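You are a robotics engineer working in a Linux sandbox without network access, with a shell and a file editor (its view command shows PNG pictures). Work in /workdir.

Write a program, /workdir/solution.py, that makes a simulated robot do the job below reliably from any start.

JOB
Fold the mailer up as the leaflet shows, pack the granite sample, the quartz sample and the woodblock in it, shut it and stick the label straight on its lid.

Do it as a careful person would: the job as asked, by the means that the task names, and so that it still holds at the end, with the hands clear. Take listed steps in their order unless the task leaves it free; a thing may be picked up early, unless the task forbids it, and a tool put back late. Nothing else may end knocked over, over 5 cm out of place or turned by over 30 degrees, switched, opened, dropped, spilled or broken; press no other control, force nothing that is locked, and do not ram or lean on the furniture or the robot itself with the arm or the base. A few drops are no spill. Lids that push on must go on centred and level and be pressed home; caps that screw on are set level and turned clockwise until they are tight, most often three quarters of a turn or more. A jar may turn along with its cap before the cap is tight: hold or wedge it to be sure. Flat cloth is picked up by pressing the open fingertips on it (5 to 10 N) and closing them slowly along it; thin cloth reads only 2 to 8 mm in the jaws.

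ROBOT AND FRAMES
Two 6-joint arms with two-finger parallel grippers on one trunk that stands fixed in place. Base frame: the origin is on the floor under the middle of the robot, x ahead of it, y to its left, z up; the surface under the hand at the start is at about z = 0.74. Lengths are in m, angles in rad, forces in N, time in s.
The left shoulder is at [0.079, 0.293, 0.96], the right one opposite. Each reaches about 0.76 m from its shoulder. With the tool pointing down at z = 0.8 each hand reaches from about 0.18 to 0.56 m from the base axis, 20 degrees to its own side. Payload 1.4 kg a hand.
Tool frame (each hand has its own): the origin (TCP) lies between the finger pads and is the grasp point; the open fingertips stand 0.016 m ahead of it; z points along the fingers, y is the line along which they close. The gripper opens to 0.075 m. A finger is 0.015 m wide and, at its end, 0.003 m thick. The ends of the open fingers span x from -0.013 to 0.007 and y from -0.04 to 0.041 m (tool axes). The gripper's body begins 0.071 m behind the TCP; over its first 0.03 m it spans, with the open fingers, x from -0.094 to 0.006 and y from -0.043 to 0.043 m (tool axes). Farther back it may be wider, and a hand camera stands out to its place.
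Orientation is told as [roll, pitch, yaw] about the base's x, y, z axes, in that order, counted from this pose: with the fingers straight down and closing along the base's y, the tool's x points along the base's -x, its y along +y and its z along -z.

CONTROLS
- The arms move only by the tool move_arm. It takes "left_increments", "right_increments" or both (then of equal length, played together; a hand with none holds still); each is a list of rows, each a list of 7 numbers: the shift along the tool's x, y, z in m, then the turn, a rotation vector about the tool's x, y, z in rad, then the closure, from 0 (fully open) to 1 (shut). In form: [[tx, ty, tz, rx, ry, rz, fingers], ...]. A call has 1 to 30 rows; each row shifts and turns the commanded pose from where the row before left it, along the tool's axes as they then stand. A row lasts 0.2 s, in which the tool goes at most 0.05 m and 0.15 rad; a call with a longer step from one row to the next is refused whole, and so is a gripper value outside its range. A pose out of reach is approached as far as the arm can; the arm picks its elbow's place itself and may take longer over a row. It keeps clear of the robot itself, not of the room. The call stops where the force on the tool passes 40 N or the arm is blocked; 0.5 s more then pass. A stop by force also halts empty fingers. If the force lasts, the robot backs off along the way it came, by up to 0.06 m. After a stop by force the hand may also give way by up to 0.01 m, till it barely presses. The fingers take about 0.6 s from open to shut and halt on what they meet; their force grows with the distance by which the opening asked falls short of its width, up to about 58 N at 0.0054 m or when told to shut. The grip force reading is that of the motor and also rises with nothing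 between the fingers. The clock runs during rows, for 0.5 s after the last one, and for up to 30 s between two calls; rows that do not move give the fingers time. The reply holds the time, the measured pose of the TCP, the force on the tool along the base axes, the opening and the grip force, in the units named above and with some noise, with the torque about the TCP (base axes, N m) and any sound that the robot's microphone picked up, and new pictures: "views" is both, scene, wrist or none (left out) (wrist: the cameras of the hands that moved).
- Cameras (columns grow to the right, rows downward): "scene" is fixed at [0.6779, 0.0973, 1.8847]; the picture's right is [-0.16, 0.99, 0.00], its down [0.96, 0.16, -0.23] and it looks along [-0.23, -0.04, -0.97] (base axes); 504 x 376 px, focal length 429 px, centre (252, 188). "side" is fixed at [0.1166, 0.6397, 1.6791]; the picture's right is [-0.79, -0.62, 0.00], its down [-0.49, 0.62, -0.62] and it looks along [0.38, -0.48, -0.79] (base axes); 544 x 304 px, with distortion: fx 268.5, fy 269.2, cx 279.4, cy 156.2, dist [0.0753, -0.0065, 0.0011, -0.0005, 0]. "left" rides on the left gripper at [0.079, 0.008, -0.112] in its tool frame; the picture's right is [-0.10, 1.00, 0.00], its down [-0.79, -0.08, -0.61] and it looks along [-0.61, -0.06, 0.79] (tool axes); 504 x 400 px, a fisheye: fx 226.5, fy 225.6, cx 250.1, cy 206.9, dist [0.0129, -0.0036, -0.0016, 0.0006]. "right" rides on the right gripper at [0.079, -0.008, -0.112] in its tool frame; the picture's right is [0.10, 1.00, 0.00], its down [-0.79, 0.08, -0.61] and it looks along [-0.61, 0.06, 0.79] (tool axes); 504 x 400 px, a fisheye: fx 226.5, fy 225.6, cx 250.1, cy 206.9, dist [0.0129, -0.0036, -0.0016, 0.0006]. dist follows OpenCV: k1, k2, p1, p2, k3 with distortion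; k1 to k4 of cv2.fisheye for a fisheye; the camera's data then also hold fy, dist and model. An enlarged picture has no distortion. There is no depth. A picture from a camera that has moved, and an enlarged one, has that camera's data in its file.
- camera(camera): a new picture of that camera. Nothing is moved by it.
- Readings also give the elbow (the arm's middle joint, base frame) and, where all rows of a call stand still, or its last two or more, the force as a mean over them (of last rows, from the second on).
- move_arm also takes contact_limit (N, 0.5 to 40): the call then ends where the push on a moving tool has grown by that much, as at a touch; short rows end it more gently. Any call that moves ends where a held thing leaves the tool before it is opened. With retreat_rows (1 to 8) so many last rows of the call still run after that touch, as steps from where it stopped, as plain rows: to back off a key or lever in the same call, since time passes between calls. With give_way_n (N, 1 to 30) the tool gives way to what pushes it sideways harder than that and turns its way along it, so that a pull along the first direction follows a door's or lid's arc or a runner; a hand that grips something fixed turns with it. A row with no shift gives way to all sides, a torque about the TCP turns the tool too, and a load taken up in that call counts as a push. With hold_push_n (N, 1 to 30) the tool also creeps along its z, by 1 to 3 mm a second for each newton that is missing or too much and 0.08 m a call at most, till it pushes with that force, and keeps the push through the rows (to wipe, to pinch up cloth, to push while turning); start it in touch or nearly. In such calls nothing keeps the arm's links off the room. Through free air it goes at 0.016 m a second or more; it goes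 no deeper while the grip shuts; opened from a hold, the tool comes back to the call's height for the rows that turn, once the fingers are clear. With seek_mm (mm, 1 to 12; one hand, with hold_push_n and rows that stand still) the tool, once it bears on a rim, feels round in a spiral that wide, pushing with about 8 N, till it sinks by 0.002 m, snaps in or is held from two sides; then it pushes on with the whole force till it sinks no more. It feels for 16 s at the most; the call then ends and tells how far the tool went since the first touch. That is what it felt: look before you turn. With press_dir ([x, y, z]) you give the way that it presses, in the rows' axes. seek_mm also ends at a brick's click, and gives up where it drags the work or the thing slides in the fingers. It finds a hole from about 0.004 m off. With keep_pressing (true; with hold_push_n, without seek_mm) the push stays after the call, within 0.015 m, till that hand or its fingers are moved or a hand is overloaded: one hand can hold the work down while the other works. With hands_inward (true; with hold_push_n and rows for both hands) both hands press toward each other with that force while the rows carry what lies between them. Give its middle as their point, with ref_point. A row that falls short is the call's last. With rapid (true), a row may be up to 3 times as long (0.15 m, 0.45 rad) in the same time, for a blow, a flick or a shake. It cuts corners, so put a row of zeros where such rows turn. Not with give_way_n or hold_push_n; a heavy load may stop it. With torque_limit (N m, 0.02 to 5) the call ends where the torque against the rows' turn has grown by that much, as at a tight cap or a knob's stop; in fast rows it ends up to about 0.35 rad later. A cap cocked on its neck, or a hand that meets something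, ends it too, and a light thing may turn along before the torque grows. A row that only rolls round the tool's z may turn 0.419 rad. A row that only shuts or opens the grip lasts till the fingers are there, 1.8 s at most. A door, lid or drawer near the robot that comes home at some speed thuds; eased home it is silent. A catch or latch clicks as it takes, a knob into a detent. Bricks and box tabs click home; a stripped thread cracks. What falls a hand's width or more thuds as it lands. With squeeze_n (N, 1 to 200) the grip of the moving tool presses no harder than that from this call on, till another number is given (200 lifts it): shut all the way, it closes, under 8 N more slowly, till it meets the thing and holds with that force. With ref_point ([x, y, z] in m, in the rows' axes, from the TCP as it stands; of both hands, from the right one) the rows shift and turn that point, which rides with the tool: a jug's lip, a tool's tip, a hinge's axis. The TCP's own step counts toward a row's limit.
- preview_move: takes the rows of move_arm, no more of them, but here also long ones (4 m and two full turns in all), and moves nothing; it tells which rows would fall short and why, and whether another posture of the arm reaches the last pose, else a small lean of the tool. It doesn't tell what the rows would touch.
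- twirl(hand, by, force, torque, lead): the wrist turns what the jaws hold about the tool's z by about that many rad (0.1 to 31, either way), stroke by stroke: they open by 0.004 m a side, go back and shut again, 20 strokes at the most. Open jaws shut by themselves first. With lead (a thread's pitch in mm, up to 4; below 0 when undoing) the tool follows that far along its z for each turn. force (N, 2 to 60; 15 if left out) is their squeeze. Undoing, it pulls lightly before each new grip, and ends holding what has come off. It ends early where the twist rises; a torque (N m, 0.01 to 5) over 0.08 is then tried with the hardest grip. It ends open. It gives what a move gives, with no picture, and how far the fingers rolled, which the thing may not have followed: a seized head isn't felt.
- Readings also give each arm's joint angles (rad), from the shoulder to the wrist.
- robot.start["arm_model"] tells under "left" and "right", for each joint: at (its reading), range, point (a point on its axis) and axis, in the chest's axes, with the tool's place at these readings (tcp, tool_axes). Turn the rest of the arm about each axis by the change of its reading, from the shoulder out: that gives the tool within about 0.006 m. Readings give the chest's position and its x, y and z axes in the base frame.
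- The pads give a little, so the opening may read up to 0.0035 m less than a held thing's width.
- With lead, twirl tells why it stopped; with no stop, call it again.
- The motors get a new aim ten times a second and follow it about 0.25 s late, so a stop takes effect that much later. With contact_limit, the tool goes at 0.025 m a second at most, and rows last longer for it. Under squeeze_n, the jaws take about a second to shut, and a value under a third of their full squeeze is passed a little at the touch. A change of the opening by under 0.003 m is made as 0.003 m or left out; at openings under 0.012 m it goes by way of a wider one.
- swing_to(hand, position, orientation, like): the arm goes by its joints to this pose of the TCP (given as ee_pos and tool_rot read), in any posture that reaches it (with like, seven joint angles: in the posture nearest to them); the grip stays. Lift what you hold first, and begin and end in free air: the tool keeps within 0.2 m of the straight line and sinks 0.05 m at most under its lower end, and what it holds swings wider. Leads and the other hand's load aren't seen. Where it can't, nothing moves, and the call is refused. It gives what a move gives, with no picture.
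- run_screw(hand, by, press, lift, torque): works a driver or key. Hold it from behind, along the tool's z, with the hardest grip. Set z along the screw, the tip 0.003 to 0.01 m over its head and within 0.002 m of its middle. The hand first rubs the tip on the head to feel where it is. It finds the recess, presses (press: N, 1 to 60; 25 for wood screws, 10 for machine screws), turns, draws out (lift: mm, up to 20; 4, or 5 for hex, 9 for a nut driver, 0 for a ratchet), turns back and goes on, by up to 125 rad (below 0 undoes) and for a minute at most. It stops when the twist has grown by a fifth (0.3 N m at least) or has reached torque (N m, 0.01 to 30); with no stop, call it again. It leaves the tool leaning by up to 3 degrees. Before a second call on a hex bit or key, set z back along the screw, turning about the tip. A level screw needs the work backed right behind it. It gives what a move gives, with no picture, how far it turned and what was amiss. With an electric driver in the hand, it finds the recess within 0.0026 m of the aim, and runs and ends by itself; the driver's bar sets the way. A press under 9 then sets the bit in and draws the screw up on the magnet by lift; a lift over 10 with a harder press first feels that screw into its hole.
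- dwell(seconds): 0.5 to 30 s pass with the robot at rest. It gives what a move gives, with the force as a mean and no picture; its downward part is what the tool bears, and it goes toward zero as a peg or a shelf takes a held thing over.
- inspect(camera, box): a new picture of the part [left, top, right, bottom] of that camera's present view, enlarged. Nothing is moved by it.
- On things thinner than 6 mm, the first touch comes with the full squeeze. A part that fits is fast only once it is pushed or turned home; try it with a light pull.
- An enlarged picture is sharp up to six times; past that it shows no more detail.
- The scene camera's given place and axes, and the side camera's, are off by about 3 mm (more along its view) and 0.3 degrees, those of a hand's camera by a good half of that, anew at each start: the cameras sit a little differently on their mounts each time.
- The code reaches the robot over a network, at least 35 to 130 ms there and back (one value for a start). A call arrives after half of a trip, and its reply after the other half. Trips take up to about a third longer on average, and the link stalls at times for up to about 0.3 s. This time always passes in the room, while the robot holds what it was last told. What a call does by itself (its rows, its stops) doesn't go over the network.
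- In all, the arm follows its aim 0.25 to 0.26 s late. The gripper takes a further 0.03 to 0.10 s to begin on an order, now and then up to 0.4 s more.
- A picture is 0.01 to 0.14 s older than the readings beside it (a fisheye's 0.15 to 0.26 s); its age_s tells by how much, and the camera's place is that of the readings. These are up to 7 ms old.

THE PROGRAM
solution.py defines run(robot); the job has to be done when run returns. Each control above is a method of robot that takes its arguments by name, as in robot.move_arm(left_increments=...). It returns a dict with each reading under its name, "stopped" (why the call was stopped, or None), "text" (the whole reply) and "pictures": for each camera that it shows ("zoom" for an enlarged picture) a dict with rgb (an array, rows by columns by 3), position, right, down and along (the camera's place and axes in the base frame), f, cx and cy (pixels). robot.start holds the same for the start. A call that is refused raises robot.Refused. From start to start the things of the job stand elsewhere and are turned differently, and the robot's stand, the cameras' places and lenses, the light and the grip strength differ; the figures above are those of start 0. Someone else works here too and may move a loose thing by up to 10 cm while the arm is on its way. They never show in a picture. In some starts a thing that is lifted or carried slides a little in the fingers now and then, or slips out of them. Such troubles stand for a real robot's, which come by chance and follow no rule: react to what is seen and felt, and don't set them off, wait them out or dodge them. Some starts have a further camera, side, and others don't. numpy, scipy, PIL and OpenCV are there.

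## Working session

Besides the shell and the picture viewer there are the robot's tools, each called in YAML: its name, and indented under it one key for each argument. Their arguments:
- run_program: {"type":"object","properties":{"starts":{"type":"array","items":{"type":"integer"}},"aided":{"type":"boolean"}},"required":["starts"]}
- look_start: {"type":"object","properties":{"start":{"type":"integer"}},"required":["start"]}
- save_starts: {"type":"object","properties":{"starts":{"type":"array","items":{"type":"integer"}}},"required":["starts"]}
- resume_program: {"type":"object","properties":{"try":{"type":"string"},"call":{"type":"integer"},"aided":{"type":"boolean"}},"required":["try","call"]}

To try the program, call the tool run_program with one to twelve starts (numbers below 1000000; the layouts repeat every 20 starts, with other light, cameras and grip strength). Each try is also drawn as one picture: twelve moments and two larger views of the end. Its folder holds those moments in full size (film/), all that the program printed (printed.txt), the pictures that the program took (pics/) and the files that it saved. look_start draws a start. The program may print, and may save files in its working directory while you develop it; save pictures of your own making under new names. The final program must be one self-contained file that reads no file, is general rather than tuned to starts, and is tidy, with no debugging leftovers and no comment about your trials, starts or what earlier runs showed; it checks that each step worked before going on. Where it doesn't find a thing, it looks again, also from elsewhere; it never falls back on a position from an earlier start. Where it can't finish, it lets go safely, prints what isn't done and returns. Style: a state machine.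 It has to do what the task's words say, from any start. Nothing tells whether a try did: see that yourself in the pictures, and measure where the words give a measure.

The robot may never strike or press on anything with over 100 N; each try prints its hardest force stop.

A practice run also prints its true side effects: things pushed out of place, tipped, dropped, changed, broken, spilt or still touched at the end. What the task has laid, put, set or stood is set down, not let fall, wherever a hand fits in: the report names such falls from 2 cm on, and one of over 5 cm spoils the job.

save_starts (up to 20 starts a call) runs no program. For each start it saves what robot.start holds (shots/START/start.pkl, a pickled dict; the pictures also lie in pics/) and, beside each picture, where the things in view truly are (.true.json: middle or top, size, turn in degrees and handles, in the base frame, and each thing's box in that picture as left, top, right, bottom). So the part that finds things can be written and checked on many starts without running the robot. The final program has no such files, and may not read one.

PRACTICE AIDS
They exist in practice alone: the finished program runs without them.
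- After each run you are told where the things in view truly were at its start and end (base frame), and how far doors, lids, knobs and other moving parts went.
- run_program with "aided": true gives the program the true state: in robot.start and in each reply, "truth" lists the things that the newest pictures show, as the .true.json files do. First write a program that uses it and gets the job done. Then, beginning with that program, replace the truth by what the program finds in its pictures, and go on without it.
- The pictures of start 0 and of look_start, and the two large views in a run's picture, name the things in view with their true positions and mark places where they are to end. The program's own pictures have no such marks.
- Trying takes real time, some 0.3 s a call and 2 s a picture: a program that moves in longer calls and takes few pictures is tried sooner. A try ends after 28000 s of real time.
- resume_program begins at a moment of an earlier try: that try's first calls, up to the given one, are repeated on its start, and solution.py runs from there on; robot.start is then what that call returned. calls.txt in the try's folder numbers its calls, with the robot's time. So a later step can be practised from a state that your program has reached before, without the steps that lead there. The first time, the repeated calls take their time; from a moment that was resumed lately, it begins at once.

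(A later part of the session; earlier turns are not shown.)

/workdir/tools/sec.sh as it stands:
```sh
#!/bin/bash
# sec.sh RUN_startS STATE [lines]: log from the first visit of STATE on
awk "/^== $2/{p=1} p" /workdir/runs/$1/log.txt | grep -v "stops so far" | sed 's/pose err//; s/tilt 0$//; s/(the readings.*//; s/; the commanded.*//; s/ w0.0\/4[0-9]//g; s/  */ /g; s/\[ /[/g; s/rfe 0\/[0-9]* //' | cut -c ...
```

```bash
cd /workdir && sh tools/sec.sh 064_start127 shut 40 230; echo; sh tools/sec.sh 064_start128 shut 40 230; echo;  sh tools/sec.sh 064_start139 shut 40 230
```

```text
== shut #429 t917
 look #431 right n=211 lid -5/-4 tuck 60/58 lt 90/81 li 90/98 rt 90/80 [1.7 4.2 0.2] 0.8 
over #433 t924 r [36 34 229] d[-1 0 1] F[0 0 0] w68.1/0 | lid=-4 tuck=58 lfe=90 lbe=90 lo=90 lt=81 li=98 lw=95 rt=80 rw=96 | [1.7 4.2 0.2] 0.8 
pushed 101 #437 t929 r [36 23 167] d[-1 -2 6] F[0 3 -4] w62.3/1 | back=91 lid=4 tuck=102 lt=81 lw=95 rbe=90 ro=90 rt=80 ri=99 rw=96 | [1.7 4.2 0.2] 0.8 
drawn 3 1.6 #440 t931 r [36 13 167] d[-1 -10 -2] F[0 1 -3] w45.0/1 | back=91 lid=7 tuck=105 lt=81 lw=95 rbe=90 ro=90 rt=80 ri=99 rw=96 | [1.7 4.2 0.2] 0.8 
drawn 17 1.3 #442 t933 r [36 -9 154] d[-1 5 4] F[0 0 -3] w45.0/0 | back=91 lid=10 tuck=109 lw=95 rfe=90 rbe=90 ro=90 rt=80 ri=99 rw=96 | [1.7 4.2 0.2] 0.8 
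drawn 26 2.2 #444 t934 r [36 -21 142] d[-2 8 8] F[0 -1 -4] w45.1/1 | back=91 lid=16 tuck=112 lw=95 rfe=90 rbe=90 ro=90 rt=80 ri=99 rw=96 | [1.7 4.2 0.2] 0.8 
drawn 35 3.4 #446 t936 r [36 -32 129] d[-2 3 6] F[1 0 -4] w45.1/2 | fron=90 lid=28 tuck=111 lw=95 rfe=90 rbe=90 ro=90 rt=80 ri=99 rw=96 | [1.7 4.2 0.2] 0.8 
backed #448 t940 r [36 -32 129] d[-1 1 5] F[0 0 -3] w45.3/3 l [-48 21 148] d[-3 -5 -2] F[1 -1 -1] | lid=28 tuck=110 lo=90 lt=81 li=98 lw=95 ro=90 rt=80 ri=99 rw=96 | [1.7 4.2 0.2] 0.8 
pushed 31 4.2 2.4 #451 t942 r [36 -27 126] d[6 7 -3] F[-1 3 -1] w64.0/1 l [-48 15 145] d[-2 0 0] F[0 -2 -1] | lid=28 tuck=115 lt=81 lw=95 rfe=90 rbe=90 ro=90 rt=80 ri=99 rw=96 | [1.4 -1.8 0.2] -6.2 
pushed 40 3.5 2.5 #453 t943 r [36 -35 112] d[6 8 1] F[-1 2 -1] w63.9/1 l [-48 3 138] d[-1 3 2] F[0 -2 -3] | lid=36 tuck=114 lt=81 li=98 lw=95 rfe=90 ro=90 rt=80 ri=99 rw=96 | [1.4 -1.8 0.2] -6.2 
pushed 47 3.5 2.9 #455 t945 r [36 -40 101] d[7 7 -1] F[-1 1 0] w64.0/0 l [-48 -6 130] d[-1 2 1] F[0 -2 -2] | fron=90 lid=44 tuck=114 lt=81 lw=95 rfe=90 ro=90 rt=80 ri=99 rw=96 | [1.4 -1.8 0.2] -6.2 
pushed 53 3.5 2.7 #458 t946 r [36 -43 92] d[7 6 -1] F[0 1 0] w64.0/1 l [-48 -12 123] d[0 3 2] F[1 -2 -2] | fron=90 lid=49 tuck=113 lt=81 lw=95 rfe=90 ro=90 rt=80 ri=99 rw=96 | [1.4 -1.8 0.2] -6.2 
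pushed 58 3.6 2.8 #460 t948 r [36 -44 85] d[6 15 7] F[0 0 0] w63.9/1 l [-48 -17 117] d[-2 0 -2] F[-1 -2 -2] | fron=90 lid=58 tuck=93 lo=90 lt=81 li=98 lw=95 rfe=90 rt=80 rw=96 | [10.9 -13.3 0.2] -18.2 
pushed 63 3.4 2.2 #463 t949 r [36 -45 78] d[4 14 7] F[-1 1 -1] w63.9/1 l [-48 -21 110] d[-1 1 1] F[-2 -1 -2] | fron=90 lid=62 tuck=94 lfe=90 lt=81 li=98 lw=95 rfe=90 rt=80 rw=96 | [10.9 -13.3 0.2] -18.2 
pushed 67 3.4 2.6 #465 t951 r [36 -46 73] d[3 15 9] F[-1 2 -1] w63.9/0 l [-48 -24 104] d[-3 0 -2] F[0 -1 -1] | fron=90 lid=67 tuck=92 lfe=90 lt=81 li=98 lw=95 rfe=90 rt=80 rw=96 | [10.8 -14.3 0.2] -18.2 
let go #468 t954 r [130 -50 150] d[1 2 4] F[-1 1 0] w71.9/0 l [-48 -26 100] d[-3 0 -2] F[1 -1 -2] | fron=90 back=91 lid=70 tuck=67 lfe=90 lbe=90 lo=90 lt=81 li=98 lw=95 | [10.8 -14.3 0.2] -18.2 
pressed #471 t957 r [130 -50 130] d[0 1 1] F[0 1 0] w71.9/0 l [-48 -33 68] d[-2 3 5] F[3 1 -13] | fron=91 back=91 lid=86 tuck=49 lfe=90 lbe=90 lo=90 lt=81 li=98 lw=95 | [10.8 -14.3 0.2] -18.2 
 look #478 right n=227 lid 97/? tuck 88/54 lt 90/81 li 90/98 rt 90/80 [3.1 2.4 0. ] 0.2 
shut #479 t964 r [112 -107 130] d[0 1 1] F[0 0 0] w71.9/0 | tuck=54 lfe=90 lbe=90 lo=90 lt=81 li=98 lw=95 rfe=90 rt=80 rw=96 | [3.1 2.4 0. ] 0.2 
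== take_label #481 t971
 stock #485 [] 4,1,-0 [3.1 2.4 0. ] 0.2 
label seen [-6. -4.2 -0.6] 0.70 #492 t992 r [310 -129 125] d[0 -2 -1] F[0 0 0] w21.9/0
before 25 10 35 #493 t994 r [316 -112 67] d[0 1 2] F[0 0 -1] w21.9/0
under #494 t997 r [325 -89 65] d[1 1 1] F[0 0 0] w21.9/0
pinched #495 t1000 r [324 -89 74] d[1 2 6] F[-1 -2 0] w0.3/58
peeling #496 t1002 r [325 -87 94] d[1 -2 1] F[0 -1 2] w0.3/58
peeled 0.30 #497 t1005 r [329 -75 159] d[1 2 4] F[0 0 0] w0.3/58
== lay_label #498 t1006
 look #500 right n=155 lid 97/57 tuck 88/54 rt 90/80 ri 90/99 [3.3 -0.8 0.8] -0.1 
label sighted [20.9 16.9 10.5] 0.56 #502 t1012 r [22 -9 118] d[0 1 4] F[0 0 -1] w0.3/58 | | label [20.6 4.6 106.7] yaw 0.1 tilt 39 size [0.06, 0.08, 0.0]
left behind 0.01 #504 t1012 r [22 -9 118] d[0 1 4] F[0 0 -1] w0.3/58 | | label [20.6 4.6 106.7] yaw 0.1 tilt 39 size [0.06, 0.08, 0.0]
touched #506 t1016 r [22 -19 88] d[-1 2 6] F[-1 0 -2] w0.3/58 | | label [21.4 1.1 88.7] yaw 0.1 tilt 15 size [0.06, 0.08, 0.0]
laid #509 t1018 r [22 -24 68] d[0 3 9] F[0 1 -2] w0.3/58 | | label [21.6 -1.2 76.7] yaw 0.1 tilt 4 size [0.06, 0.08, 0.0]
held #515 t1027 r [22 -24 68] d[0 2 8] F[1 -1 0] w0.3/58 l [22 25 67] d[1 -1 4] F[1 0 -9] | | label [22.2 -2.5 75.7] yaw 0.1 tilt 3 size [0.06, 0.08, 0.0]
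opened #519 t1028 r [22 -24 68] d[0 3 7] F[0 -1 0] w9.0/0 l [22 25 67] d[0 0 3] F[1 0 -8] | | label [22.2 -2.5 75.7] yaw 0.1 tilt 3 size [0.06, 0.08, 0.0]
withdrawn #522 t1031 r [22 -54 68] d[-1 4 9] F[0 -1 0] w9.0/0 l [22 25 67] d[0 0 4] F[1 -1 -9] | | label [21.5 -4.3 69.7] yaw 0.1 tilt 3 size [0.06, 0.08, 0.0]
== rub #525 t1034
rubbed #532 t1050 r [23 -53 67] d[-2 8 8] F[1 -2 -3] l [-76 -8 66] d[5 12 5] F[-1 1 -16] | | label [20.2 -4.9 67.7] yaw 0.1 tilt 2 size [0.06, 0.08, 0.0]
rubbed #537 t1060 r [40 -53 67] d[-2 9 8] F[0 -4 -4] l [-76 -8 66] d[5 12 5] F[-1 1 -14] | | label [20.8 -6.2 67.7] yaw 0.1 tilt 2 size [0.06, 0.08, 0.0]

== shut #396 t880
 look #398 right n=215 lid -7/-1 tuck 60/56 lt 90/81 li 90/98 rt 90/81 [0.7 3. 0.3] 0.1 
over #400 t888 r [36 39 229] d[-1 -1 -2] F[0 0 0] w68.1/0 | lid=-1 tuck=56 lfe=90 lbe=90 lo=90 lt=81 li=98 lw=96 rt=81 rw=96 | [0.7 3. 0.3] 0.1 
pushed 96 #404 t893 r [36 27 168] d[-2 0 10] F[-1 1 -6] w62.3/0 | back=91 lid=5 tuck=98 lt=82 lw=96 rbe=90 ro=90 rt=81 ri=98 rw=96 | [0.7 3. 0.3] 0.1 
drawn 1 1.6 #407 t895 r [36 16 169] d[-1 -11 1] F[-1 1 -2] w47.0/0 | back=91 lid=6 tuck=102 lt=82 lw=96 rbe=90 ro=90 rt=81 ri=98 rw=96 | [0.7 3. 0.3] 0.1 
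drawn 17 1.2 #409 t897 r [36 -9 154] d[-3 4 5] F[0 0 -3] w47.0/1 | back=91 lid=10 tuck=109 lt=82 lw=96 rbe=90 ro=90 rt=81 ri=98 rw=96 | [0.7 3. 0.3] 0.1 
drawn 26 2.0 #411 t898 r [36 -21 142] d[-5 11 10] F[1 -3 -4] w47.0/1 | back=91 lid=15 tuck=112 lw=96 rfe=90 rbe=90 ro=90 rt=81 ri=98 rw=96 | [0.7 3. 0.3] 0.1 
drawn 35 3.4 #413 t900 r [36 -32 129] d[-4 1 7] F[1 0 -4] w47.0/2 | fron=90 lid=28 tuck=110 lw=96 rfe=90 rbe=90 ro=90 rt=81 ri=98 rw=96 | [0.7 3. 0.3] 0.1 
backed #415 t904 r [36 -32 129] d[-3 0 5] F[1 0 -5] w47.3/2 l [-48 21 148] d[-2 -6 -4] F[1 0 0] w0.0/36 | lid=31 tuck=109 lo=90 lt=82 li=98 lw=95 ro=90 rt=81 ri=98 rw=96 | [0.7 3. 0.3] 0.1 
pushed 31 4.2 2.4 #418 t906 r [36 -27 126] d[6 9 -4] F[0 3 -1] w64.7/1 l [-48 15 145] d[-3 -2 -1] F[0 -2 -1] w0.0/36 | lid=31 tuck=111 lt=82 lw=95 rfe=90 rbe=90 ro=90 rt=81 ri=98 rw=96 | [0.1 -8. 0.3] -9.9 
pushed 40 3.4 2.1 #420 t907 r [36 -35 112] d[6 11 1] F[1 0 -1] w64.7/0 l [-48 3 138] d[-1 2 2] F[-1 -3 -2] w0.0/36 | fron=90 lid=38 tuck=110 lt=82 lw=95 rfe=90 ro=90 rt=81 ri=98 rw=96 | [0.1 -8. 0.3] -9.9 
pushed 47 3.4 2.7 #422 t908 r [36 -40 101] d[8 7 -2] F[-1 1 0] w64.7/1 l [-48 -6 130] d[-1 2 0] F[0 -3 -2] w0.0/36 | fron=90 lid=46 tuck=107 lt=82 lw=95 rfe=90 ro=90 rt=81 ri=98 rw=96 | [0.1 -8. 0.3] -9.9 
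pushed 53 3.4 2.5 #425 t910 r [36 -43 92] d[7 11 1] F[-1 1 0] w64.7/0 l [-48 -12 123] d[-1 1 0] F[1 -1 -2] w0.0/36 | fron=90 lid=53 tuck=98 lt=82 li=98 lw=95 rfe=90 rt=81 ri=98 rw=96 | [5.7 -15.3 0.3] -15.9 
pushed 58 3.4 2.5 #427 t911 r [36 -44 85] d[8 10 1] F[-1 2 0] w64.7/1 l [-48 -17 117] d[-2 3 2] F[1 -2 -3] w0.0/36 | fron=90 lid=57 tuck=96 lt=82 li=98 lw=95 rfe=90 rt=81 ri=98 rw=96 | [5.7 -15.3 0.3] -15.9 
pushed 63 3.4 2.8 #430 t913 r [36 -45 78] d[4 16 6] F[-1 1 0] w64.4/0 l [-48 -21 110] d[-2 2 -1] F[0 -2 -1] w0.0/36 | fron=90 lid=64 tuck=91 lfe=90 lt=82 li=98 lw=95 rfe=90 rt=81 rw=96 | [8.5 -18.5 0.3] -18.9 
pushed 67 3.4 2.4 #432 t914 r [36 -46 73] d[3 16 8] F[-2 2 -1] w64.4/0 l [-48 -24 104] d[-1 1 0] F[0 0 -1] w0.0/36 | fron=90 lid=68 tuck=90 lfe=90 lt=82 li=98 lw=95 rfe=90 rt=81 rw=96 | [8.5 -18.5 0.3] -18.9 
let go #435 t918 r [130 -50 150] d[0 0 2] F[-1 2 0] w72.2/0 l [-48 -26 100] d[-1 1 -2] F[0 0 -1] w0.0/36 | fron=90 back=91 lid=71 tuck=65 lfe=90 lbe=90 lo=90 lt=82 li=98 lw=95 | [8.5 -18.5 0.3] -18.9 
pressed #438 t920 r [130 -50 130] d[-1 0 1] F[0 1 0] w72.2/0 l [-48 -33 68] d[-1 4 6] F[3 1 -13] w0.0/37 | fron=91 back=91 lid=87 tuck=47 lfe=90 lbe=90 lo=90 lt=82 li=98 lw=95 | [8.5 -18.5 0.3] -18.9 
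 look #445 right n=143 lid 46/? tuck 88/54 lt 90/82 li 90/98 rt 90/81 [1.7 -6.9 0.3] -4.6 
shut #446 t927 r [118 -92 130] d[-1 1 1] F[0 0 0] w72.2/0 | tuck=54 lfe=90 lbe=90 lo=90 lt=82 li=98 lw=95 rfe=90 rt=81 rw=96 | [1.7 -6.9 0.3] -4.6 
TROUBLE the lid panel is folded by 46 degrees only
failed #448 t927 r [118 -92 130] d[-1 1 1] F[0 0 0] w72.2/0 | tuck=54 lfe=90 lbe=90 lo=90 lt=82 li=98 lw=95 rfe=90 rt=81 rw=96 | [1.7 -6.9 0.3] -4.6 
 look #454 None n=256 lt 90/82 li 90/98 [1.9 -0.2 0.3] -0.1 
== shut #454 t941
 look #456 right n=369 lid 54/51 tuck 55/54 lt 90/82 li 90/98 rt 90/81 [1.2 1.7 -0. ] 0.9 
TROUBLE the lid hangs too low for its flap to be tucked in
failed #457 t949 r [131 -14 235] d[-2 0 2] F[0 1 0] w75.1/0 | lid=51 tuck=54 lfe=90 lbe=90 lo=90 lt=82 li=98 lw=95 rt=81 rw=96 | [1.2 1.7 -0. ] 0.9 
 look #463 None n=285 lt 90/82 li 90/98 [1.4 -0.4 -0. ] 0.3 
== shut #463 t958
 look #465 right n=356 lid 54/51 tuck 54/54 lt 90/82 li 90/98 rt 90/81 [0.7 1.6 -0.2] 0.8 
TROUBLE the lid hangs too low for its flap to be tucked in
failed #466 t966 r [131 -13 235] d[-2 0 2] F[0 0 0] w75.1/0 | lid=51 tuck=54 lfe=90 lbe=90 lo=90 lt=82 li=98 lw=95 rt=81 rw=96 | [0.7 1.6 -0.2] 0.8 
 look #472 None n=286 lt 90/82 li 90/98 [1.4 -0.4 -0.3] 0.3 
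== shut #472 t975
 look #474 right n=391 lid 53/51 tuck 54/54 lt 90/82 li 90/98 rt 90/81 [0.1 1.4 -0.3] 1.0 
TROUBLE the lid hangs too low for its flap to be tucked in
failed #475 t983 r [131 -13 235] d[-3 -3 0] F[0 1 0] w75.1/0 | lid=51 tuck=54 lfe=90 lbe=90 lo=90 lt=82 li=98 lw=95 rt=81 rw=96 | [0.1 1.4 -0.3] 1.0 
 look #481 None n=275 lt 90/82 li 90/98 [1.5 -0.4 -0.3] 0.3 

== shut #418 t869
 look #422 right n=162 lid -2/-3 tuck 60/58 lt 90/80 li 90/99 rt 90/82 [-2.2 5.1 0.1] -0.2 
over #424 t877 r [36 27 227] d[-1 -1 -1] F[-1 2 1] w68.2/0 | lid=-3 tuck=58 lfe=90 lbe=90 lo=90 lt=80 li=99 lw=92 rt=82 rw=98 | [-2.2 5.1 0.1] -0.2 
pushed 111 #428 t882 r [36 18 165] d[0 0 3] F[-1 2 -5] w62.4/0 | back=91 lid=5 tuck=111 lt=80 lw=92 rbe=90 ro=90 rt=82 ri=97 rw=98 | [-2.2 5.1 0.1] -0.2 
drawn 6 1.6 #431 t887 r [36 8 164] d[0 -6 -6] F[0 -1 -1] w47.0/1 | back=91 lid=7 tuck=114 lt=80 lw=92 rbe=90 ro=90 rt=82 ri=97 rw=98 | [-2.2 6.1 0.1] -0.2 
drawn 17 1.8 #433 t888 r [36 -9 154] d[-1 1 -1] F[1 -3 -2] w47.0/1 | back=91 lid=13 tuck=114 lw=92 rfe=90 rbe=90 ro=90 rt=82 ri=97 rw=98 | [-2.2 6.1 0.1] -0.2 
drawn 26 2.4 #435 t890 r [36 -21 142] d[-2 5 4] F[1 -1 -4] w47.0/1 | back=91 lid=18 tuck=115 lw=92 rfe=90 rbe=90 ro=90 rt=82 ri=97 rw=98 | [-2.2 6.1 0.1] -0.2 
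drawn 35 3.2 #437 t892 r [36 -32 129] d[-1 2 4] F[-2 0 -4] w45.6/1 | fron=90 lid=29 tuck=115 lw=92 rfe=90 rbe=90 ro=90 rt=82 ri=97 rw=98 | [-2.2 5.1 0.1] -0.2 
backed #439 t896 r [36 -32 129] d[-2 1 4] F[1 0 -4] w45.6/3 l [-48 21 148] d[-1 -8 -4] F[0 0 0] w0.0/38 | lid=29 tuck=115 lt=80 li=99 lw=92 rfe=90 ro=90 rt=82 ri=97 rw=98 | [-2.2 5.1 0.1] -0.2 
pushed 31 4.2 2.4 #442 t898 r [36 -27 126] d[7 9 -8] F[1 1 -1] w64.6/1 l [-48 15 145] d[0 -1 0] F[0 -2 -1] w0.0/38 | lid=28 tuck=113 lt=80 lw=92 rfe=90 rbe=90 ro=90 rt=82 ri=97 rw=98 | [-3. -3.9 0.1] -8.2 
pushed 40 3.4 2.2 #444 t900 r [36 -35 112] d[8 10 -5] F[0 1 0] w64.3/1 l [-48 3 138] d[1 5 3] F[0 -3 -2] w0.0/38 | fron=90 lid=33 tuck=109 lt=80 lw=92 rfe=90 ro=90 rt=82 ri=97 rw=98 | [-3. -2.9 0.1] -9.2 
pushed 47 3.4 3.1 #446 t901 r [36 -40 101] d[9 11 -2] F[-2 2 -1] w64.1/2 l [-48 -6 130] d[2 6 4] F[0 -1 -4] w0.0/38 | fron=90 lid=38 tuck=110 lt=80 lw=92 rfe=90 ro=90 rt=82 ri=97 rw=98 | [-3. -1.9 0.1] -9.2 
pushed 53 3.4 3.3 #449 t902 r [36 -43 92] d[10 10 -3] F[-2 3 1] w64.3/3 l [-48 -12 123] d[2 7 6] F[0 -1 -4] w0.0/38 | fron=90 lid=43 tuck=110 lt=80 lw=92 rfe=90 ro=90 rt=82 ri=97 rw=98 | [-3. -1.9 0.1] -9.2 
pushed 58 3.4 3.5 #451 t904 r [36 -44 85] d[10 12 -1] F[-2 2 -1] w64.3/3 l [-48 -17 117] d[2 11 9] F[1 -4 -4] w0.0/38 | fron=90 lid=46 tuck=110 lt=80 lw=92 rfe=90 ro=90 rt=82 ri=97 rw=98 | [-3. -1.9 0.1] -9.2 
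pushed 63 3.4 4.0 #454 t905 r [36 -45 78] d[9 12 0] F[-2 2 -2] w64.6/4 l [-48 -21 110] d[4 13 12] F[0 -3 -6] w0.0/37 | fron=90 lid=49 tuck=111 lt=80 lw=92 rfe=90 ro=90 rt=82 ri=97 rw=98 | [-3. -1.9 0.1] -9.2 
pushed 67 3.4 4.4 #456 t907 r [36 -46 73] d[10 13 0] F[-3 4 0] w64.8/5 l [-48 -24 104] d[4 16 14] F[0 -2 -9] w0.0/38 | fron=90 lid=51 tuck=112 lt=80 lw=92 rfe=90 ro=90 rt=82 ri=97 rw=98 | [-3. -1.9 0.1] -9.2 
 TEXT #458 stopped in row 4 (right hand): the held thing left the tool
pushed 48 5.0 2.4 #462 t913 r [36 -40 99] d[9 14 -2] F[0 3 0] w64.1/2 l [-48 -7 129] d[1 10 4] F[0 -4 -2] w0.0/38 | fron=90 lid=38 tuck=110 lt=80 lw=92 rfe=90 ro=90 rt=82 ri=97 rw=98 | [-2. -2.9 0.1] -11.2 
pushed 53 4.2 3.6 #464 t914 r [36 -43 92] d[9 15 -1] F[0 2 0] w64.3/4 l [-48 -12 123] d[2 10 6] F[0 -3 -4] w0.0/38 | fron=90 lid=42 tuck=109 lt=80 lw=92 rfe=90 ro=90 rt=82 ri=97 rw=98 | [-1. -2.9 0.1] -11.2 
pushed 58 4.2 3.7 #466 t916 r [36 -44 85] d[9 15 0] F[1 2 0] w64.6/5 l [-48 -17 117] d[3 12 9] F[0 -3 -6] w0.0/38 | fron=90 lid=45 tuck=109 lt=80 lw=92 rfe=90 ro=90 rt=82 ri=97 rw=98 | [-1. -2.9 0.1] -11.2 
pushed 63 4.2 4.1 #469 t917 r [36 -45 78] d[10 15 2] F[-1 3 -1] w64.6/4 l [-48 -21 110] d[2 15 13] F[0 -4 -6] w0.0/38 | fron=90 lid=48 tuck=110 lt=80 lw=92 rfe=90 ro=90 rt=82 ri=97 rw=98 | [-1. -2.9 0.1] -11.2 
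pushed 67 4.2 4.6 #471 t919 r [36 -46 73] d[10 16 3] F[-2 4 0] w64.8/5 l [-48 -24 104] d[3 18 15] F[1 -3 -8] w0.0/37 | fron=90 lid=50 tuck=111 lt=80 lw=92 rfe=90 ro=90 rt=82 ri=97 rw=98 | [-1. -3.9 0.1] -11.2 
 TEXT #473 stopped in row 3 (right hand): the held thing left the tool
pushed 48 5.8 2.4 #477 t925 r [36 -40 99] d[9 19 1] F[0 4 0] w64.1/2 l [-48 -7 129] d[0 11 4] F[0 -4 -3] w0.0/38 | fron=90 lid=36 tuck=109 lt=80 lw=92 rfe=90 ro=90 rt=82 ri=97 rw=98 | [0. -3.8 0.1] -15.2 
pushed 53 5.0 3.6 #479 t926 r [36 -43 92] d[10 20 2] F[0 1 0] w64.3/4 l [-48 -12 123] d[1 12 6] F[0 -4 -4] w0.0/38 | fron=90 lid=40 tuck=109 lt=80 lw=92 rfe=90 ro=90 rt=82 ri=97 rw=98 | [0. -3.8 0.1] -15.2 
pushed 58 5.0 3.8 #481 t928 r [36 -44 85] d[11 20 3] F[-1 1 0] w64.6/4 l [-48 -17 117] d[2 13 9] F[0 -4 -5] w0.0/38 | fron=90 lid=44 tuck=109 lt=80 lw=92 rfe=90 ro=90 rt=82 ri=97 rw=98 | [0. -3.8 0.1] -15.2 
pushed 63 5.0 4.1 #484 t929 r [36 -45 78] d[11 20 3] F[-1 3 0] w64.6/4 l [-48 -21 110] d[1 16 12] F[2 -4 -6] w0.0/38 | fron=90 lid=47 tuck=111 lt=80 lw=92 rfe=90 ro=90 rt=82 ri=97 rw=98 | [0. -3.8 0.1] -15.2 
pushed 67 5.0 4.5 #486 t930 r [36 -46 73] d[11 21 4] F[-2 3 1] w64.8/6 l [-48 -24 104] d[3 18 15] F[0 -3 -7] w0.0/38 | fron=90 lid=48 tuck=112 lt=80 lw=92 rfe=90 ro=90 rt=82 ri=97 rw=98 | [0. -3.8 0.1] -15.2 
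 TEXT #488 stopped in row 4 (right hand): the held thing left the tool
TROUBLE the tuck flap has come down on the front wall
failed #492 t938 r [36 -19 240] d[1 2 3] F[0 0 1] w69.8/0 | back=91 lid=22 tuck=60 lbe=90 lo=90 lt=80 li=99 lw=92 rt=82 rw=98 | [0.9 0.2 0.1] -17.2 
 look #500 None n=250 lid 34/22 lt 90/80 li 90/99 [5.3 1.5 -0. ] 0.6 
== shut #500 t948
 look #502 right n=170 lid 23/22 tuck 56/60 lt 90/80 li 90/99 rt 90/82 [-0.5 1.9 -0.3] 0.9 
over #504 t960 r [36 -27 203] d[-1 0 1] F[0 2 1] w69.8/0 | lid=22 tuck=60 lfe=90 lbe=90 lo=90 lt=80 li=99 lw=92 rt=82 rw=98 | [-0.5 1.9 -0.3] 0.9 
pushed 85 #508 t965 r [36 -19 139] d[3 8 0] F[-1 3 -1] w61.2/0 | fron=90 lid=31 tuck=98 lw=92 rfe=90 rbe=90 ro=90 rt=82 ri=97 rw=98 | [-0.9 -16.7 -0.3] -7.1 
drawn 31 1.6 #511 t969 r [36 -28 135] d[6 7 -5] F[0 -2 -1] w47.0/2 | fron=90 lid=43 tuck=87 lw=92 rfe=90 rbe=90 ro=90 rt=82 ri=97 rw=98 | [-0.6 -18.9 -0.3] -8.1 
backed #513 t973 r [36 -28 135] d[5 6 -6] F[0 -1 -1] w47.0/1 l [-48 17 147] d[-2 -10 -4] F[-1 0 -1] | fron=90 lid=43 tuck=87 lt=80 li=99 lw=92 rfe=90 rt=82 ri=97 rw=98 | [-0.6 -18.9 -0.3] -8.1 
pushed 33 4.2 2.4 #516 t974 r [36 -30 123] d[6 9 -5] F[-1 2 0] w64.1/1 l [-48 12 144] d[-2 -10 -5] F[0 -1 1] w0.0/39 | fron=90 lid=45 tuck=94 lt=80 li=99 lw=92 rfe=90 rt=82 ri=97 rw=98 | [-0.2 -21.1 -0.3] -9.1 
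pushed 40 3.4 1.4 #518 t976 r [36 -35 112] d[5 12 2] F[0 1 -1] w64.1/0 l [-48 3 138] d[-1 -3 -2] F[0 -1 -1] w0.0/39 | fron=90 lid=48 tuck=94 lt=80 li=99 lw=92 rfe=90 rt=82 ri=97 rw=98 | [-0.2 -21.1 -0.3] -9.1 
```

```bash
cd /workdir && cat tools/see.py; ls runs/064_start139/pics | sed -n 1,400p | tr '\n' ' ' | tail -c 1500
```

```text
"""see.py cols scale RUN:n,n,.. [RUN:n..] -> view/a.png (pictures by call number)"""
exec(open('/workdir/tools/common.py').read())
cols,scale=int(sys.argv[1]),float(sys.argv[2]);ims=[]
for a in sys.argv[3:]:
    run,ns=a.split(':');tr=trace(run)
    for n in ns.split(','):
        over=n.endswith('o');r=tr[int(n.rstrip('o'))]
        im=overlay(placed(r),Mailer(*r['mailer']),1,allrim=True) if over else Image.open(r['file']).convert('RGB')
        if r['cams'][0] in SIDE: im=im.rotate(180)
        im=im.resize((int(im.width*scale),int(im.height*scale)),Image.BICUBIC);ImageDraw.Draw(im).text((3,3),'%s #%s %s'%(run,n,r['opts'].get('camera')),fill=(255,255,0));ims.append(im)
W,H=max(i.width for i in ims),max(i.height for i in ims)
M=Image.new('RGB',(W*min(cols,len(ims)),H*-(-len(ims)//cols)))
for k,im in enumerate(ims): M.paste(im,(k%cols*W,k//cols*H))
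M.save('/workdir/view/a.png')
_right.png 528_right.json 528_right.png 530_right.json 530_right.png 531_zoom.json 531_zoom.png 534_right.json 534_right.png 536_right.json 536_right.png 537_zoom.json 537_zoom.png 542_left.json 542_left.png 543_right.json 543_right.png 544_zoom.json 544_zoom.png 550_zoom.json 550_zoom.png 552_right.json 552_right.png 554_right.json 554_right.png 555_zoom.json 555_zoom.png 557_right.json 557_right.png 558_right.json 558_right.png 559_zoom.json 559_zoom.png 561_right.json 561_right.png 563_right.json 563_right.png 564_zoom.json 564_zoom.png 566_right.json 566_right.png 568_right.json 568_right.png 570_right.json 570_right.png 571_zoom.json 571_zoom.png 574_right.json 574_right.png 576_right.json 576_right.png 577_zoom.json 577_zoom.png 579_right.json 579_right.png 581_right.json 581_right.png 582_zoom.json 582_zoom.png 584_right.json 584_right.png 585_zoom.json 585_zoom.png 587_right.json 587_right.png 588_zoom.json 588_zoom.png 590_right.json 590_right.png 592_right.json 592_right.png 593_zoom.json 593_zoom.png 594_zoom.json 594_zoom.png 595_left.json 595_left.png 596_right.json 596_right.png 597_zoom.json 597_zoom.png 601_zoom.json 601_zoom.png 603_right.json 603_right.png 605_right.json 605_right.png 606_left.json 606_left.png 607_right.json 607_right.png 608_zoom.json 608_zoom.png 612_zoom.json 612_zoom.png 615_right.json 615_right.png 617_right.json 617_right.png 618_left.json 618_left.png 619_right.json 619_right.png 620_zoom.json 620_zoom.png 624_zoom.json 624_zoom.png 
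```

```bash
cd /workdir && ls runs/064_start139/pics | grep -E "^(44|45)" | grep png | tr '\n' ' '; python3 tools/see.py 2 1.7 064_start139:447,452,457,449 2>&1 | tail -3
```

```text
450_left.png 
```

View /workdir/view/a.png

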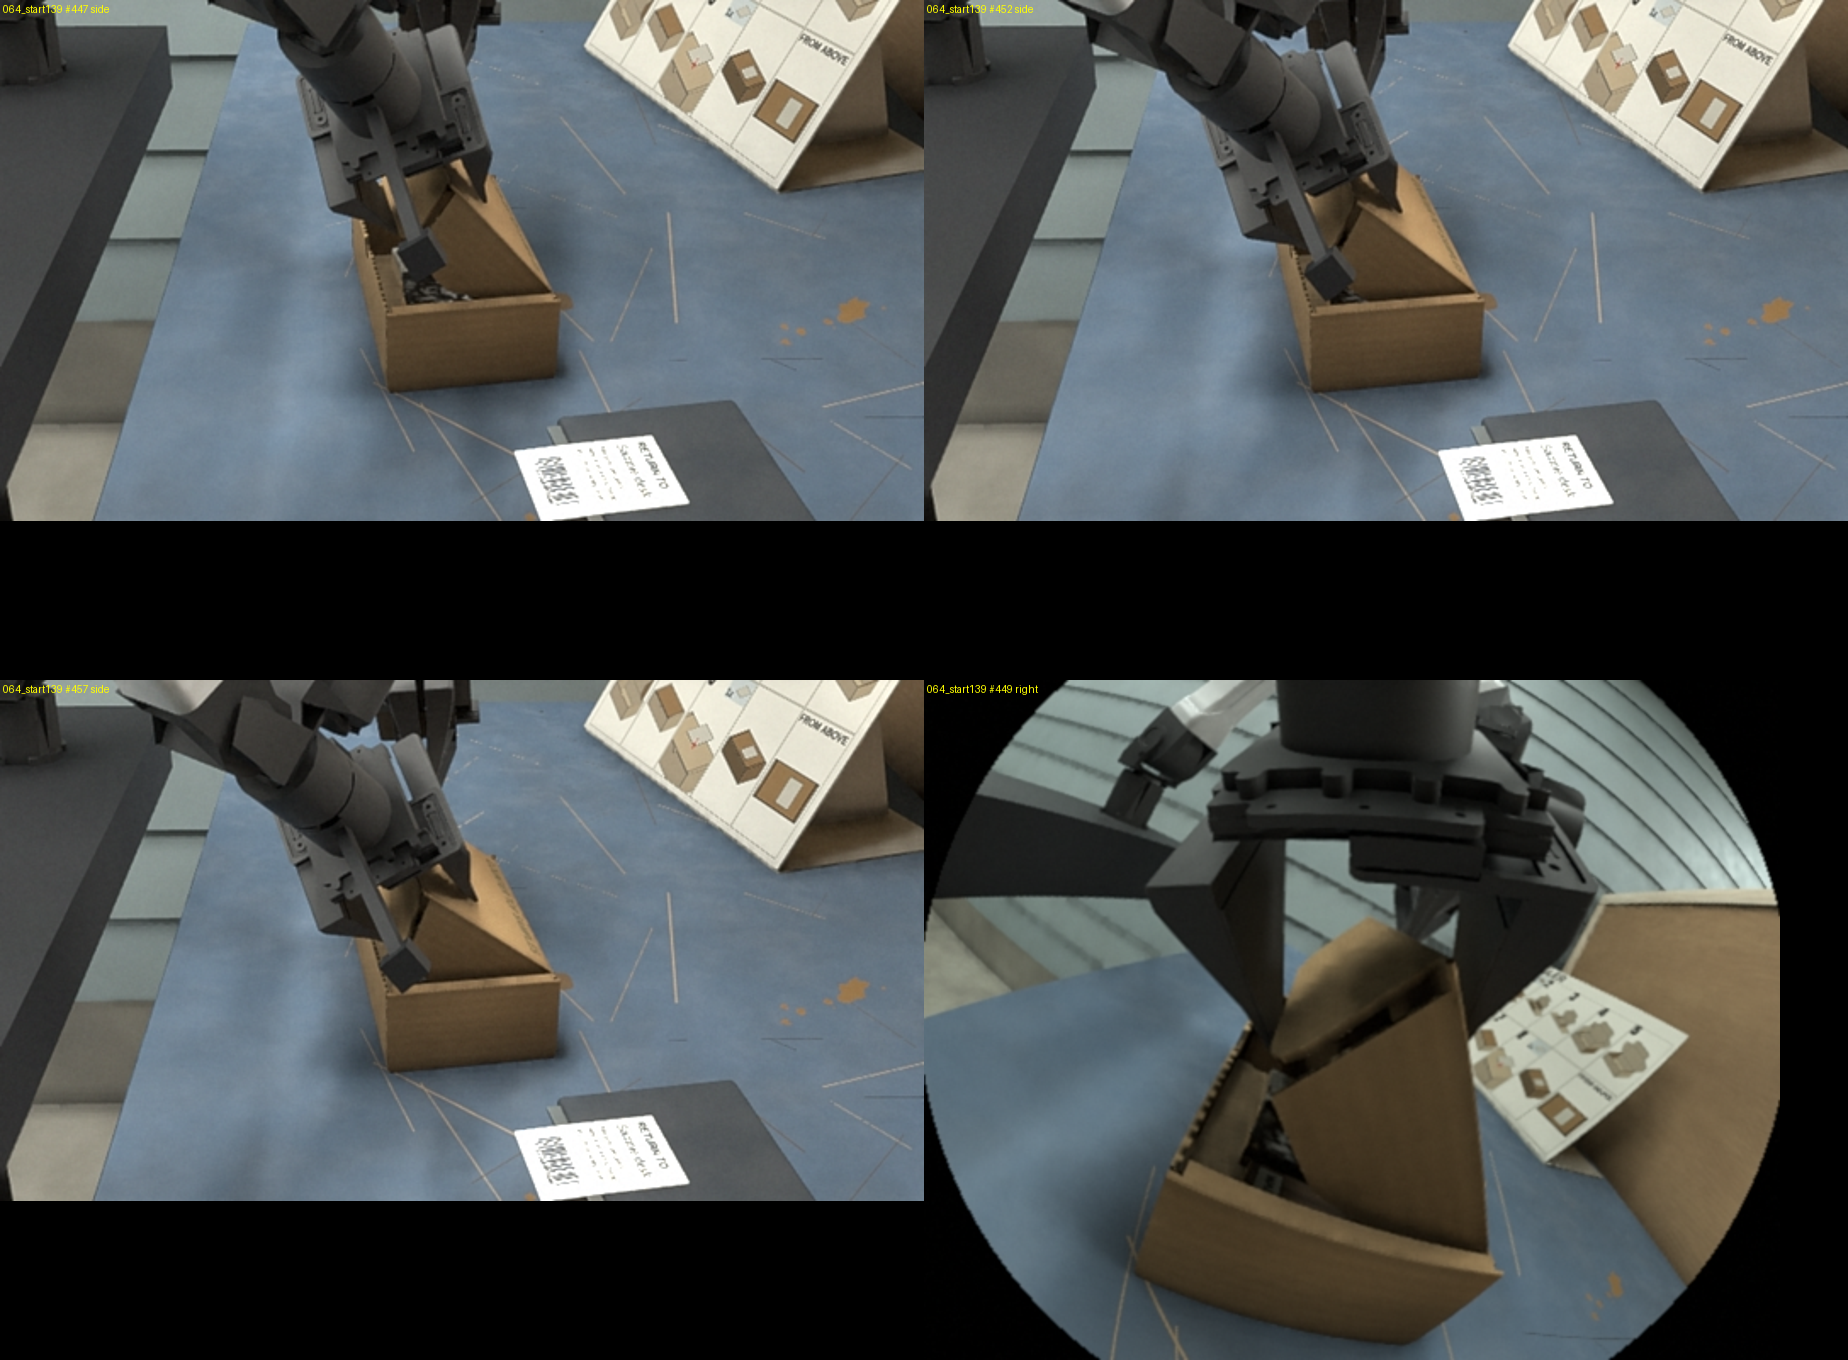

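```bash
cd /workdir && ls runs/064_start139/pics | grep png | tr '\n' ' ' | cut -c1-3500; cat dev.py
```

```text
000_left.png 000_right.png 000_scene.png 000_side.png 006_scene.png 012_scene.png 013_zoom.png 017_left.png 019_left.png 022_left.png 024_left.png 026_left.png 029_left.png 033_right.png 035_right.png 038_right.png 040_right.png 043_right.png 045_right.png 048_zoom.png 050_zoom.png 054_scene.png 059_left.png 067_scene.png 072_left.png 079_scene.png 085_right.png 092_right.png 094_right.png 097_right.png 104_right.png 106_right.png 109_right.png 116_right.png 118_right.png 120_right.png 128_right.png 130_right.png 132_right.png 139_right.png 143_right.png 148_right.png 151_right.png 157_right.png 174_right.png 178_right.png 184_right.png 187_right.png 191_right.png 196_right.png 200_left.png 206_left.png 208_left.png 213_left.png 217_left.png 224_right.png 230_right.png 235_right.png 241_left.png 246_left.png 251_left.png 255_right.png 261_right.png 263_right.png 265_right.png 272_right.png 274_right.png 277_left.png 283_left.png 286_right.png 302_left.png 304_left.png 306_left.png 309_left.png 311_left.png 313_left.png 315_left.png 320_left.png 322_left.png 328_right.png 329_zoom.png 334_left.png 336_left.png 340_right.png 342_right.png 344_right.png 346_right.png 349_right.png 351_right.png 353_right.png 355_right.png 358_right.png 360_right.png 361_right.png 364_right.png 368_right.png 373_right.png 378_right.png 380_right.png 389_scene.png 392_right.png 396_right.png 403_scene.png 406_left.png 410_left.png 417_scene.png 420_left.png 424_left.png 431_right.png 436_right.png 450_left.png 468_right.png 470_right.png 472_right.png 473_zoom.png 476_right.png 477_right.png 478_zoom.png 480_right.png 482_right.png 484_right.png 486_right.png 488_right.png 489_zoom.png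 491_right.png 493_right.png 495_right.png 496_zoom.png 498_right.png 500_right.png 501_zoom.png 503_right.png 505_right.png 506_zoom.png 511_right.png 513_right.png 515_right.png 516_zoom.png 518_right.png 520_right.png 521_zoom.png 526_right.png 528_right.png 530_right.png 531_zoom.png 534_right.png 536_right.png 537_zoom.png 542_left.png 543_right.png 544_zoom.png 550_zoom.png 552_right.png 554_right.png 555_zoom.png 557_right.png 558_right.png 559_zoom.png 561_right.png 563_right.png 564_zoom.png 566_right.png 568_right.png 570_right.png 571_zoom.png 574_right.png 576_right.png 577_zoom.png 579_right.png 581_right.png 582_zoom.png 584_right.png 585_zoom.png 587_right.png 588_zoom.png 590_right.png 592_right.png 593_zoom.png 594_zoom.png 595_left.png 596_right.png 597_zoom.png 601_zoom.png 603_right.png 605_right.png 606_left.png 607_right.png 608_zoom.png 612_zoom.png 615_right.png 617_right.png 618_left.png 619_right.png 620_zoom.png 624_zoom.png 


import base64, zlib, pickle, time, traceback
np.set_printoptions(precision=1, suppress=True, linewidth=200)
LOG = open("log.txt", "w"); TRACE = open("trace.pkl", "wb")
def log(*a): print(*a, file=LOG, flush=True)
SHORT = {"front": "front wall", "back": "back wall", "lid": "lid", "tuck": "tuck flap"}
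for _s in SIDE:
    SHORT.update({_s + " front ear": _s + " front ear", _s + " back ear": _s + " back ear", _s + " outer": _s + " outer wall",
                  _s + " top": _s + " wall top", _s + " inner": _s + " inner wall", _s + " wing": _s + " lid wing"})
LAYOUTS = [(0.404, 0.047), (0.349, 0.118), (0.415, 0.061), (0.454, -0.037), (0.474, -0.094), (0.36, 0.131), (0.49, -0.028), (0.469, 0.162), (0.34, 0.088), (0.451, 0.098), (0.453, 0.157), (0.448, 0.02), (0.426, 0.05), (0.451, 0.333), (0.472, 0.073), (0.497, 0.134), (0.352, 0.002), (0.449, 0.017), (0.455, 0.194), (0.417, 0.177)]
def abbr(n): return "".join(w[0] for w in n.split()) if " " in n else n[:4]


class Tap:
    """Counts calls and keeps the truth."""
    def __init__(s, robot, n=0):
        s.r, s.n, s.start, s.Refused, s.truth, s.t = robot, n, robot.start, robot.Refused, {}, robot.start.get("t", 0)
        s.keep(robot.start); s.job = None
        if "left" not in (s.start.get("pictures") or {}):
            dummy = dict(rgb=np.zeros((4, 4, 3), np.uint8), position=[0, 0, 0], right=[1, 0, 0], down=[0, 1, 0], along=[0, 0, 1], f=1, cx=1, cy=1)
            s.start = {**s.start, "pictures": {"left": dummy, "right": dummy}}
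    def keep(s, r):
        if r.get("truth"): s.truth = {e["name"]: e for e in r["truth"]}
        s.t = r.get("t", s.t)
    def __getattr__(s, name):
        def call(**k):
            s.n += 1
            r = getattr(s.r, name)(**k); s.keep(r)
            rec = {q: v for q, v in r.items() if q not in ("pictures",)}
            rec.update(n=s.n, call=name, opts={q: v for q, v in k.items() if "incr" not in q}, cams=list(r.get("pictures") or []))
            j = s.job
            if j and j.mailer: rec.update(mailer=(j.mailer.p, j.mailer.R, dict(j.mailer.angles)), hand=j.hand, scene_error=j.rig.scene_error,
                arms={h: dict(offsets=a.offsets, mount=a.mount, shift=a.shift, camera=a.camera, q=a.true_angles - a.offsets, aim=a.aim) for h, a in j.arms.items()})
            pickle.dump(rec, TRACE); TRACE.flush()
            if name not in ("camera", "inspect"):
                for l in r["text"].split("\n"):
                    if not l.startswith(("t:", "left_", "right_", "chest")) and "joints allow" not in l and "stops so far" not in l and l.strip(): log("   TEXT #%d" % s.n, l[:200])
            return r
        return call


class Dev(Job):
    now = None
    def __init__(s, robot):
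        s.tap = Tap(robot); super().__init__(s.tap); s.tap.job = s
    def true_angles(s):
        return {n: s.tap.truth["mailer " + t]["now"] for n, t in SHORT.items() if "mailer " + t in s.tap.truth}
    def true_pose(s):
        m = s.tap.truth.get("mailer")
        if not m or s.mailer is None: return ""
        return "pose err %s %.1f tilt %s" % ((s.mailer.at(0, 0, 1.5) - m["centre"]) @ s.mailer.R * 1000, math.degrees(wrap(s.mailer.yaw - math.radians(m["yaw"]))), m.get("tilt"))
    def hands(s, only_helper=False):
        out = ""
        for h in (s.hand, OTHER[s.hand]):
            a = s.arms[h]
            if (h == s.hand and not only_helper) or np.any(a.aim["push"]):
                out += " %s %s d%s F%s w%.1f/%.0f" % (h[0], np.round(s.aim_of(h)).astype(int), np.round(s.place_of(h) - s.aim_of(h)).astype(int), np.round(a.push @ s.mailer.R * (-SIDE[s.hand], 1, 1)).astype(int), a.width * 1000, a.reading.get(h + '_finger_force', 0))
        return out
    def note(s, tag, cams=None):
        if "dry" in s.tap.start: return
        if tag in ("hold", "slid"): return log(tag + s.hands(True))
        if s.now not in VERBOSE and tag != "failed": return log("%s #%d t%.0f" % (tag, s.tap.n, s.tap.t) + s.hands())
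        angles, pose, first = {}, "", s.tap.n + 1
        for c in cams or (s.hand,):
            if c in SIDE: s.tap.camera(camera=c)
            elif c in s.cams or c == "label":
                p, size = (s.arms["right"].tip, 0.08) if c == "label" else (s.mailer.at(0, 20, 40), 0.2) if s.mailer.angles["lid"] < 80 else (s.mailer.at(10, 0, 66), 0.09)
                if c == "label": c = "side" if "side" in s.cams else "scene"
                pic = Picture(s.cams[c]); u, v = pic.project(p); k = size * pic.f[0] / np.linalg.norm(p - pic.position); H, W = pic.rgb.shape[:2]
                s.tap.inspect(camera=c, box=[int(max(0, u - k * W / H)), int(max(0, v - k)), int(min(W, u + k * W / H)), int(min(H, v + k))])
            angles.update(s.true_angles()); pose = s.true_pose() or pose
            e = s.tap.truth.get("label")
            if e and hasattr(s, "spin"): angles = {}; pose = "label %s yaw %.1f tilt %s size %s" % ((e["centre"] - s.mailer.p) @ s.mailer.R * 1000, e["yaw"] - math.degrees(s.mailer.yaw), e["tilt"], e["size"])
        log("%s #%d t%.0f" % (tag, first, s.tap.t) + s.hands(), "|", " ".join("%s=%.0f" % (abbr(n), a) for n, a in angles.items() if abs(a) > 1 or abs(s.mailer.angles[n]) > 1), "|", pose)
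    def observe(s, hand=None, expect=None):
        if "dry" in s.tap.start:
            s.mailer = s.mailer.folded({n: float(np.ravel(a)[0]) for n, a in (expect or {}).items()}); return 200
        n = super().observe(hand, expect); t = s.true_angles()
        log("  look #%d %s n=%d" % (s.tap.n, hand, n), " ".join("%s %.0f/%s" % (abbr(m), s.mailer.angles[m], "%.0f" % t[m] if m in t else "?") for m in NAMES[1:] if m in (expect or {}) or abs(t.get(m, s.mailer.angles[m]) - s.mailer.angles[m]) > 3), s.true_pose())
        if CHEAT: s.mailer = s.mailer.folded(t)
        return n
    def true_blocks(s):
        return [np.r_[e["centre"][:2], math.radians(e["yaw"] + 90)] for n, e in s.tap.truth.items() if n.endswith("sample") or n == "woodblock"]
    def take_stock(s):
        super().take_stock(); tb = s.true_blocks(); e = s.tap.truth.get("label")
        err = lambda b, t: "%.0f,%.0f,%.0f" % (*(b[:2] - t[:2]) * 1000, (math.degrees(b[2] - t[2]) + 90) % 180 - 90)
        log("  stock #%d" % s.tap.n, [("%.3f,%.3f" % tuple(b[:2]), err(b, min(tb, key=lambda t: np.linalg.norm(t[:2] - b[:2]))) if tb else "") for b in s.blocks],
            e and err(s.label, np.r_[e["centre"][:2], math.radians(e["yaw"] + 90)]), s.true_pose())
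    def drag(s, b, g):
        log("  drag %.3f,%.3f -> %.3f,%.3f" % (*b[:2], *g[:2])); super().drag(b, g)
    def stroke(s, g, *a):
        m = s.mailer; super().stroke(g, *a)
        log("  stroke (%.3f %.3f %.0f) -> (%.3f %.3f %.0f) miss %s %.1f" % (*m.p[:2], math.degrees(m.yaw), *g.p[:2], math.degrees(g.yaw), (s.mailer.p - g.p)[:2] * 1000, math.degrees(wrap(s.mailer.yaw - g.yaw))))
    def save(s, state):
        keep = pack_up({k: v for k, v in s.__dict__.items() if k not in ("tap", "rig", "arms", "cams", "zone")})
        arms = {h: {k: v for k, v in a.__dict__.items()} for h, a in s.arms.items()}
        for a in arms.values(): a["reading"] = {k: v for k, v in a["reading"].items() if k not in ("pictures", "text", "truth")}
        cams = {c: {k: v for k, v in d.items() if k != "rgb"} | {"shape": np.shape(d["rgb"])} for c, d in s.cams.items()}
        open("state_%03d_%s.pkl" % (s.tap.n, state), "wb").write(zlib.compress(pickle.dumps(dict(state=state, n=s.tap.n, t=s.tap.t, keep=keep, arms=arms, cams=cams, scene_error=s.rig.scene_error))))
    def restore(s, d):
        s.__dict__.update(unpack(d["keep"])); s.tap.n = d["n"]; s.rig.scene_error = d["scene_error"]
        for h, a in d["arms"].items(): s.arms[h].__dict__.update(a)
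        s.cams = {c: {**v, "rgb": np.zeros(v["shape"], np.uint8) + 50} for c, v in d["cams"].items()}
        s.rig.scene = View(s.cams["scene"]); return d["state"] if d["state"] and not START else START


def pack_up(x):
    if type(x).__name__ in ("Box", "Ground", "Mailer"): return {"__class": type(x).__name__, **pack_up(x.__dict__)}
    if isinstance(x, dict): return {k: pack_up(v) for k, v in x.items()}
    if isinstance(x, list): return [pack_up(v) for v in x]
    return x.astype(np.float16) if isinstance(x, np.ndarray) and x.size > 1e4 and x.dtype == np.float32 else x
def unpack(x):
    if isinstance(x, dict) and "__class" in x:
        o = object.__new__(globals()[x["__class"]]); o.__dict__.update({k: unpack(v) for k, v in x.items() if k != "__class"}); return o
    if isinstance(x, dict): return {k: unpack(v) for k, v in x.items()}
    if isinstance(x, list): return [unpack(v) for v in x]
    return x.astype(np.float32) if isinstance(x, np.ndarray) and x.dtype == np.float16 else x


VERBOSE = ("first_side", "second_side", "shut", "lay_label", "rub", "check")
LIMIT = dict(first_side=800, back_wall=800, second_side=900, shut=1150)


def dev_step(s, state):
    if state == STOP: return None
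    s.visits = getattr(s, "visits", 0) + 1; s.now = state
    if s.visits > 60 or s.tap.t > LIMIT.get(state, 1300): return None
    log("== %s #%d t%.0f" % (state, s.tap.n, s.tap.t))
    try: state = Job.step(s, state)
    except Trouble as e:
        log("TROUBLE %s" % e); s.note("failed", ("left", "right", "side"))
        if not RETRY: return None
        raise
    s.tap.dwell(seconds=0.5); s.save(state); return state
Dev.step = dev_step


def run(robot):
    job = Dev(robot); state = "survey"
    if "scene" in (robot.start.get("pictures") or {}) and robot.start.get("t", 0) == 0:
        m = job.tap.truth.get("mailer"); job.layout = m and int(np.argmin(np.linalg.norm(np.array(LAYOUTS) - m["centre"][:2], axis=1)))
        job.cams = {c: d for c, d in robot.start["pictures"].items() if c in ("scene", "side")}
    else:
        saved = [pickle.loads(zlib.decompress(base64.b64decode(b))) for b in SAVED]
        key = lambda r: np.r_[r["left_ee_pos"], r["right_ee_pos"]]
        state = job.restore(min(saved, key=lambda d: np.linalg.norm(key(d["arms"]["left"]["reading"]) - key(robot.start)) if "left_ee_pos" in robot.start else 0))
    try: job.run(state)
    except Exception as e:
        log(traceback.format_exc()); print("CRASH", e)
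```

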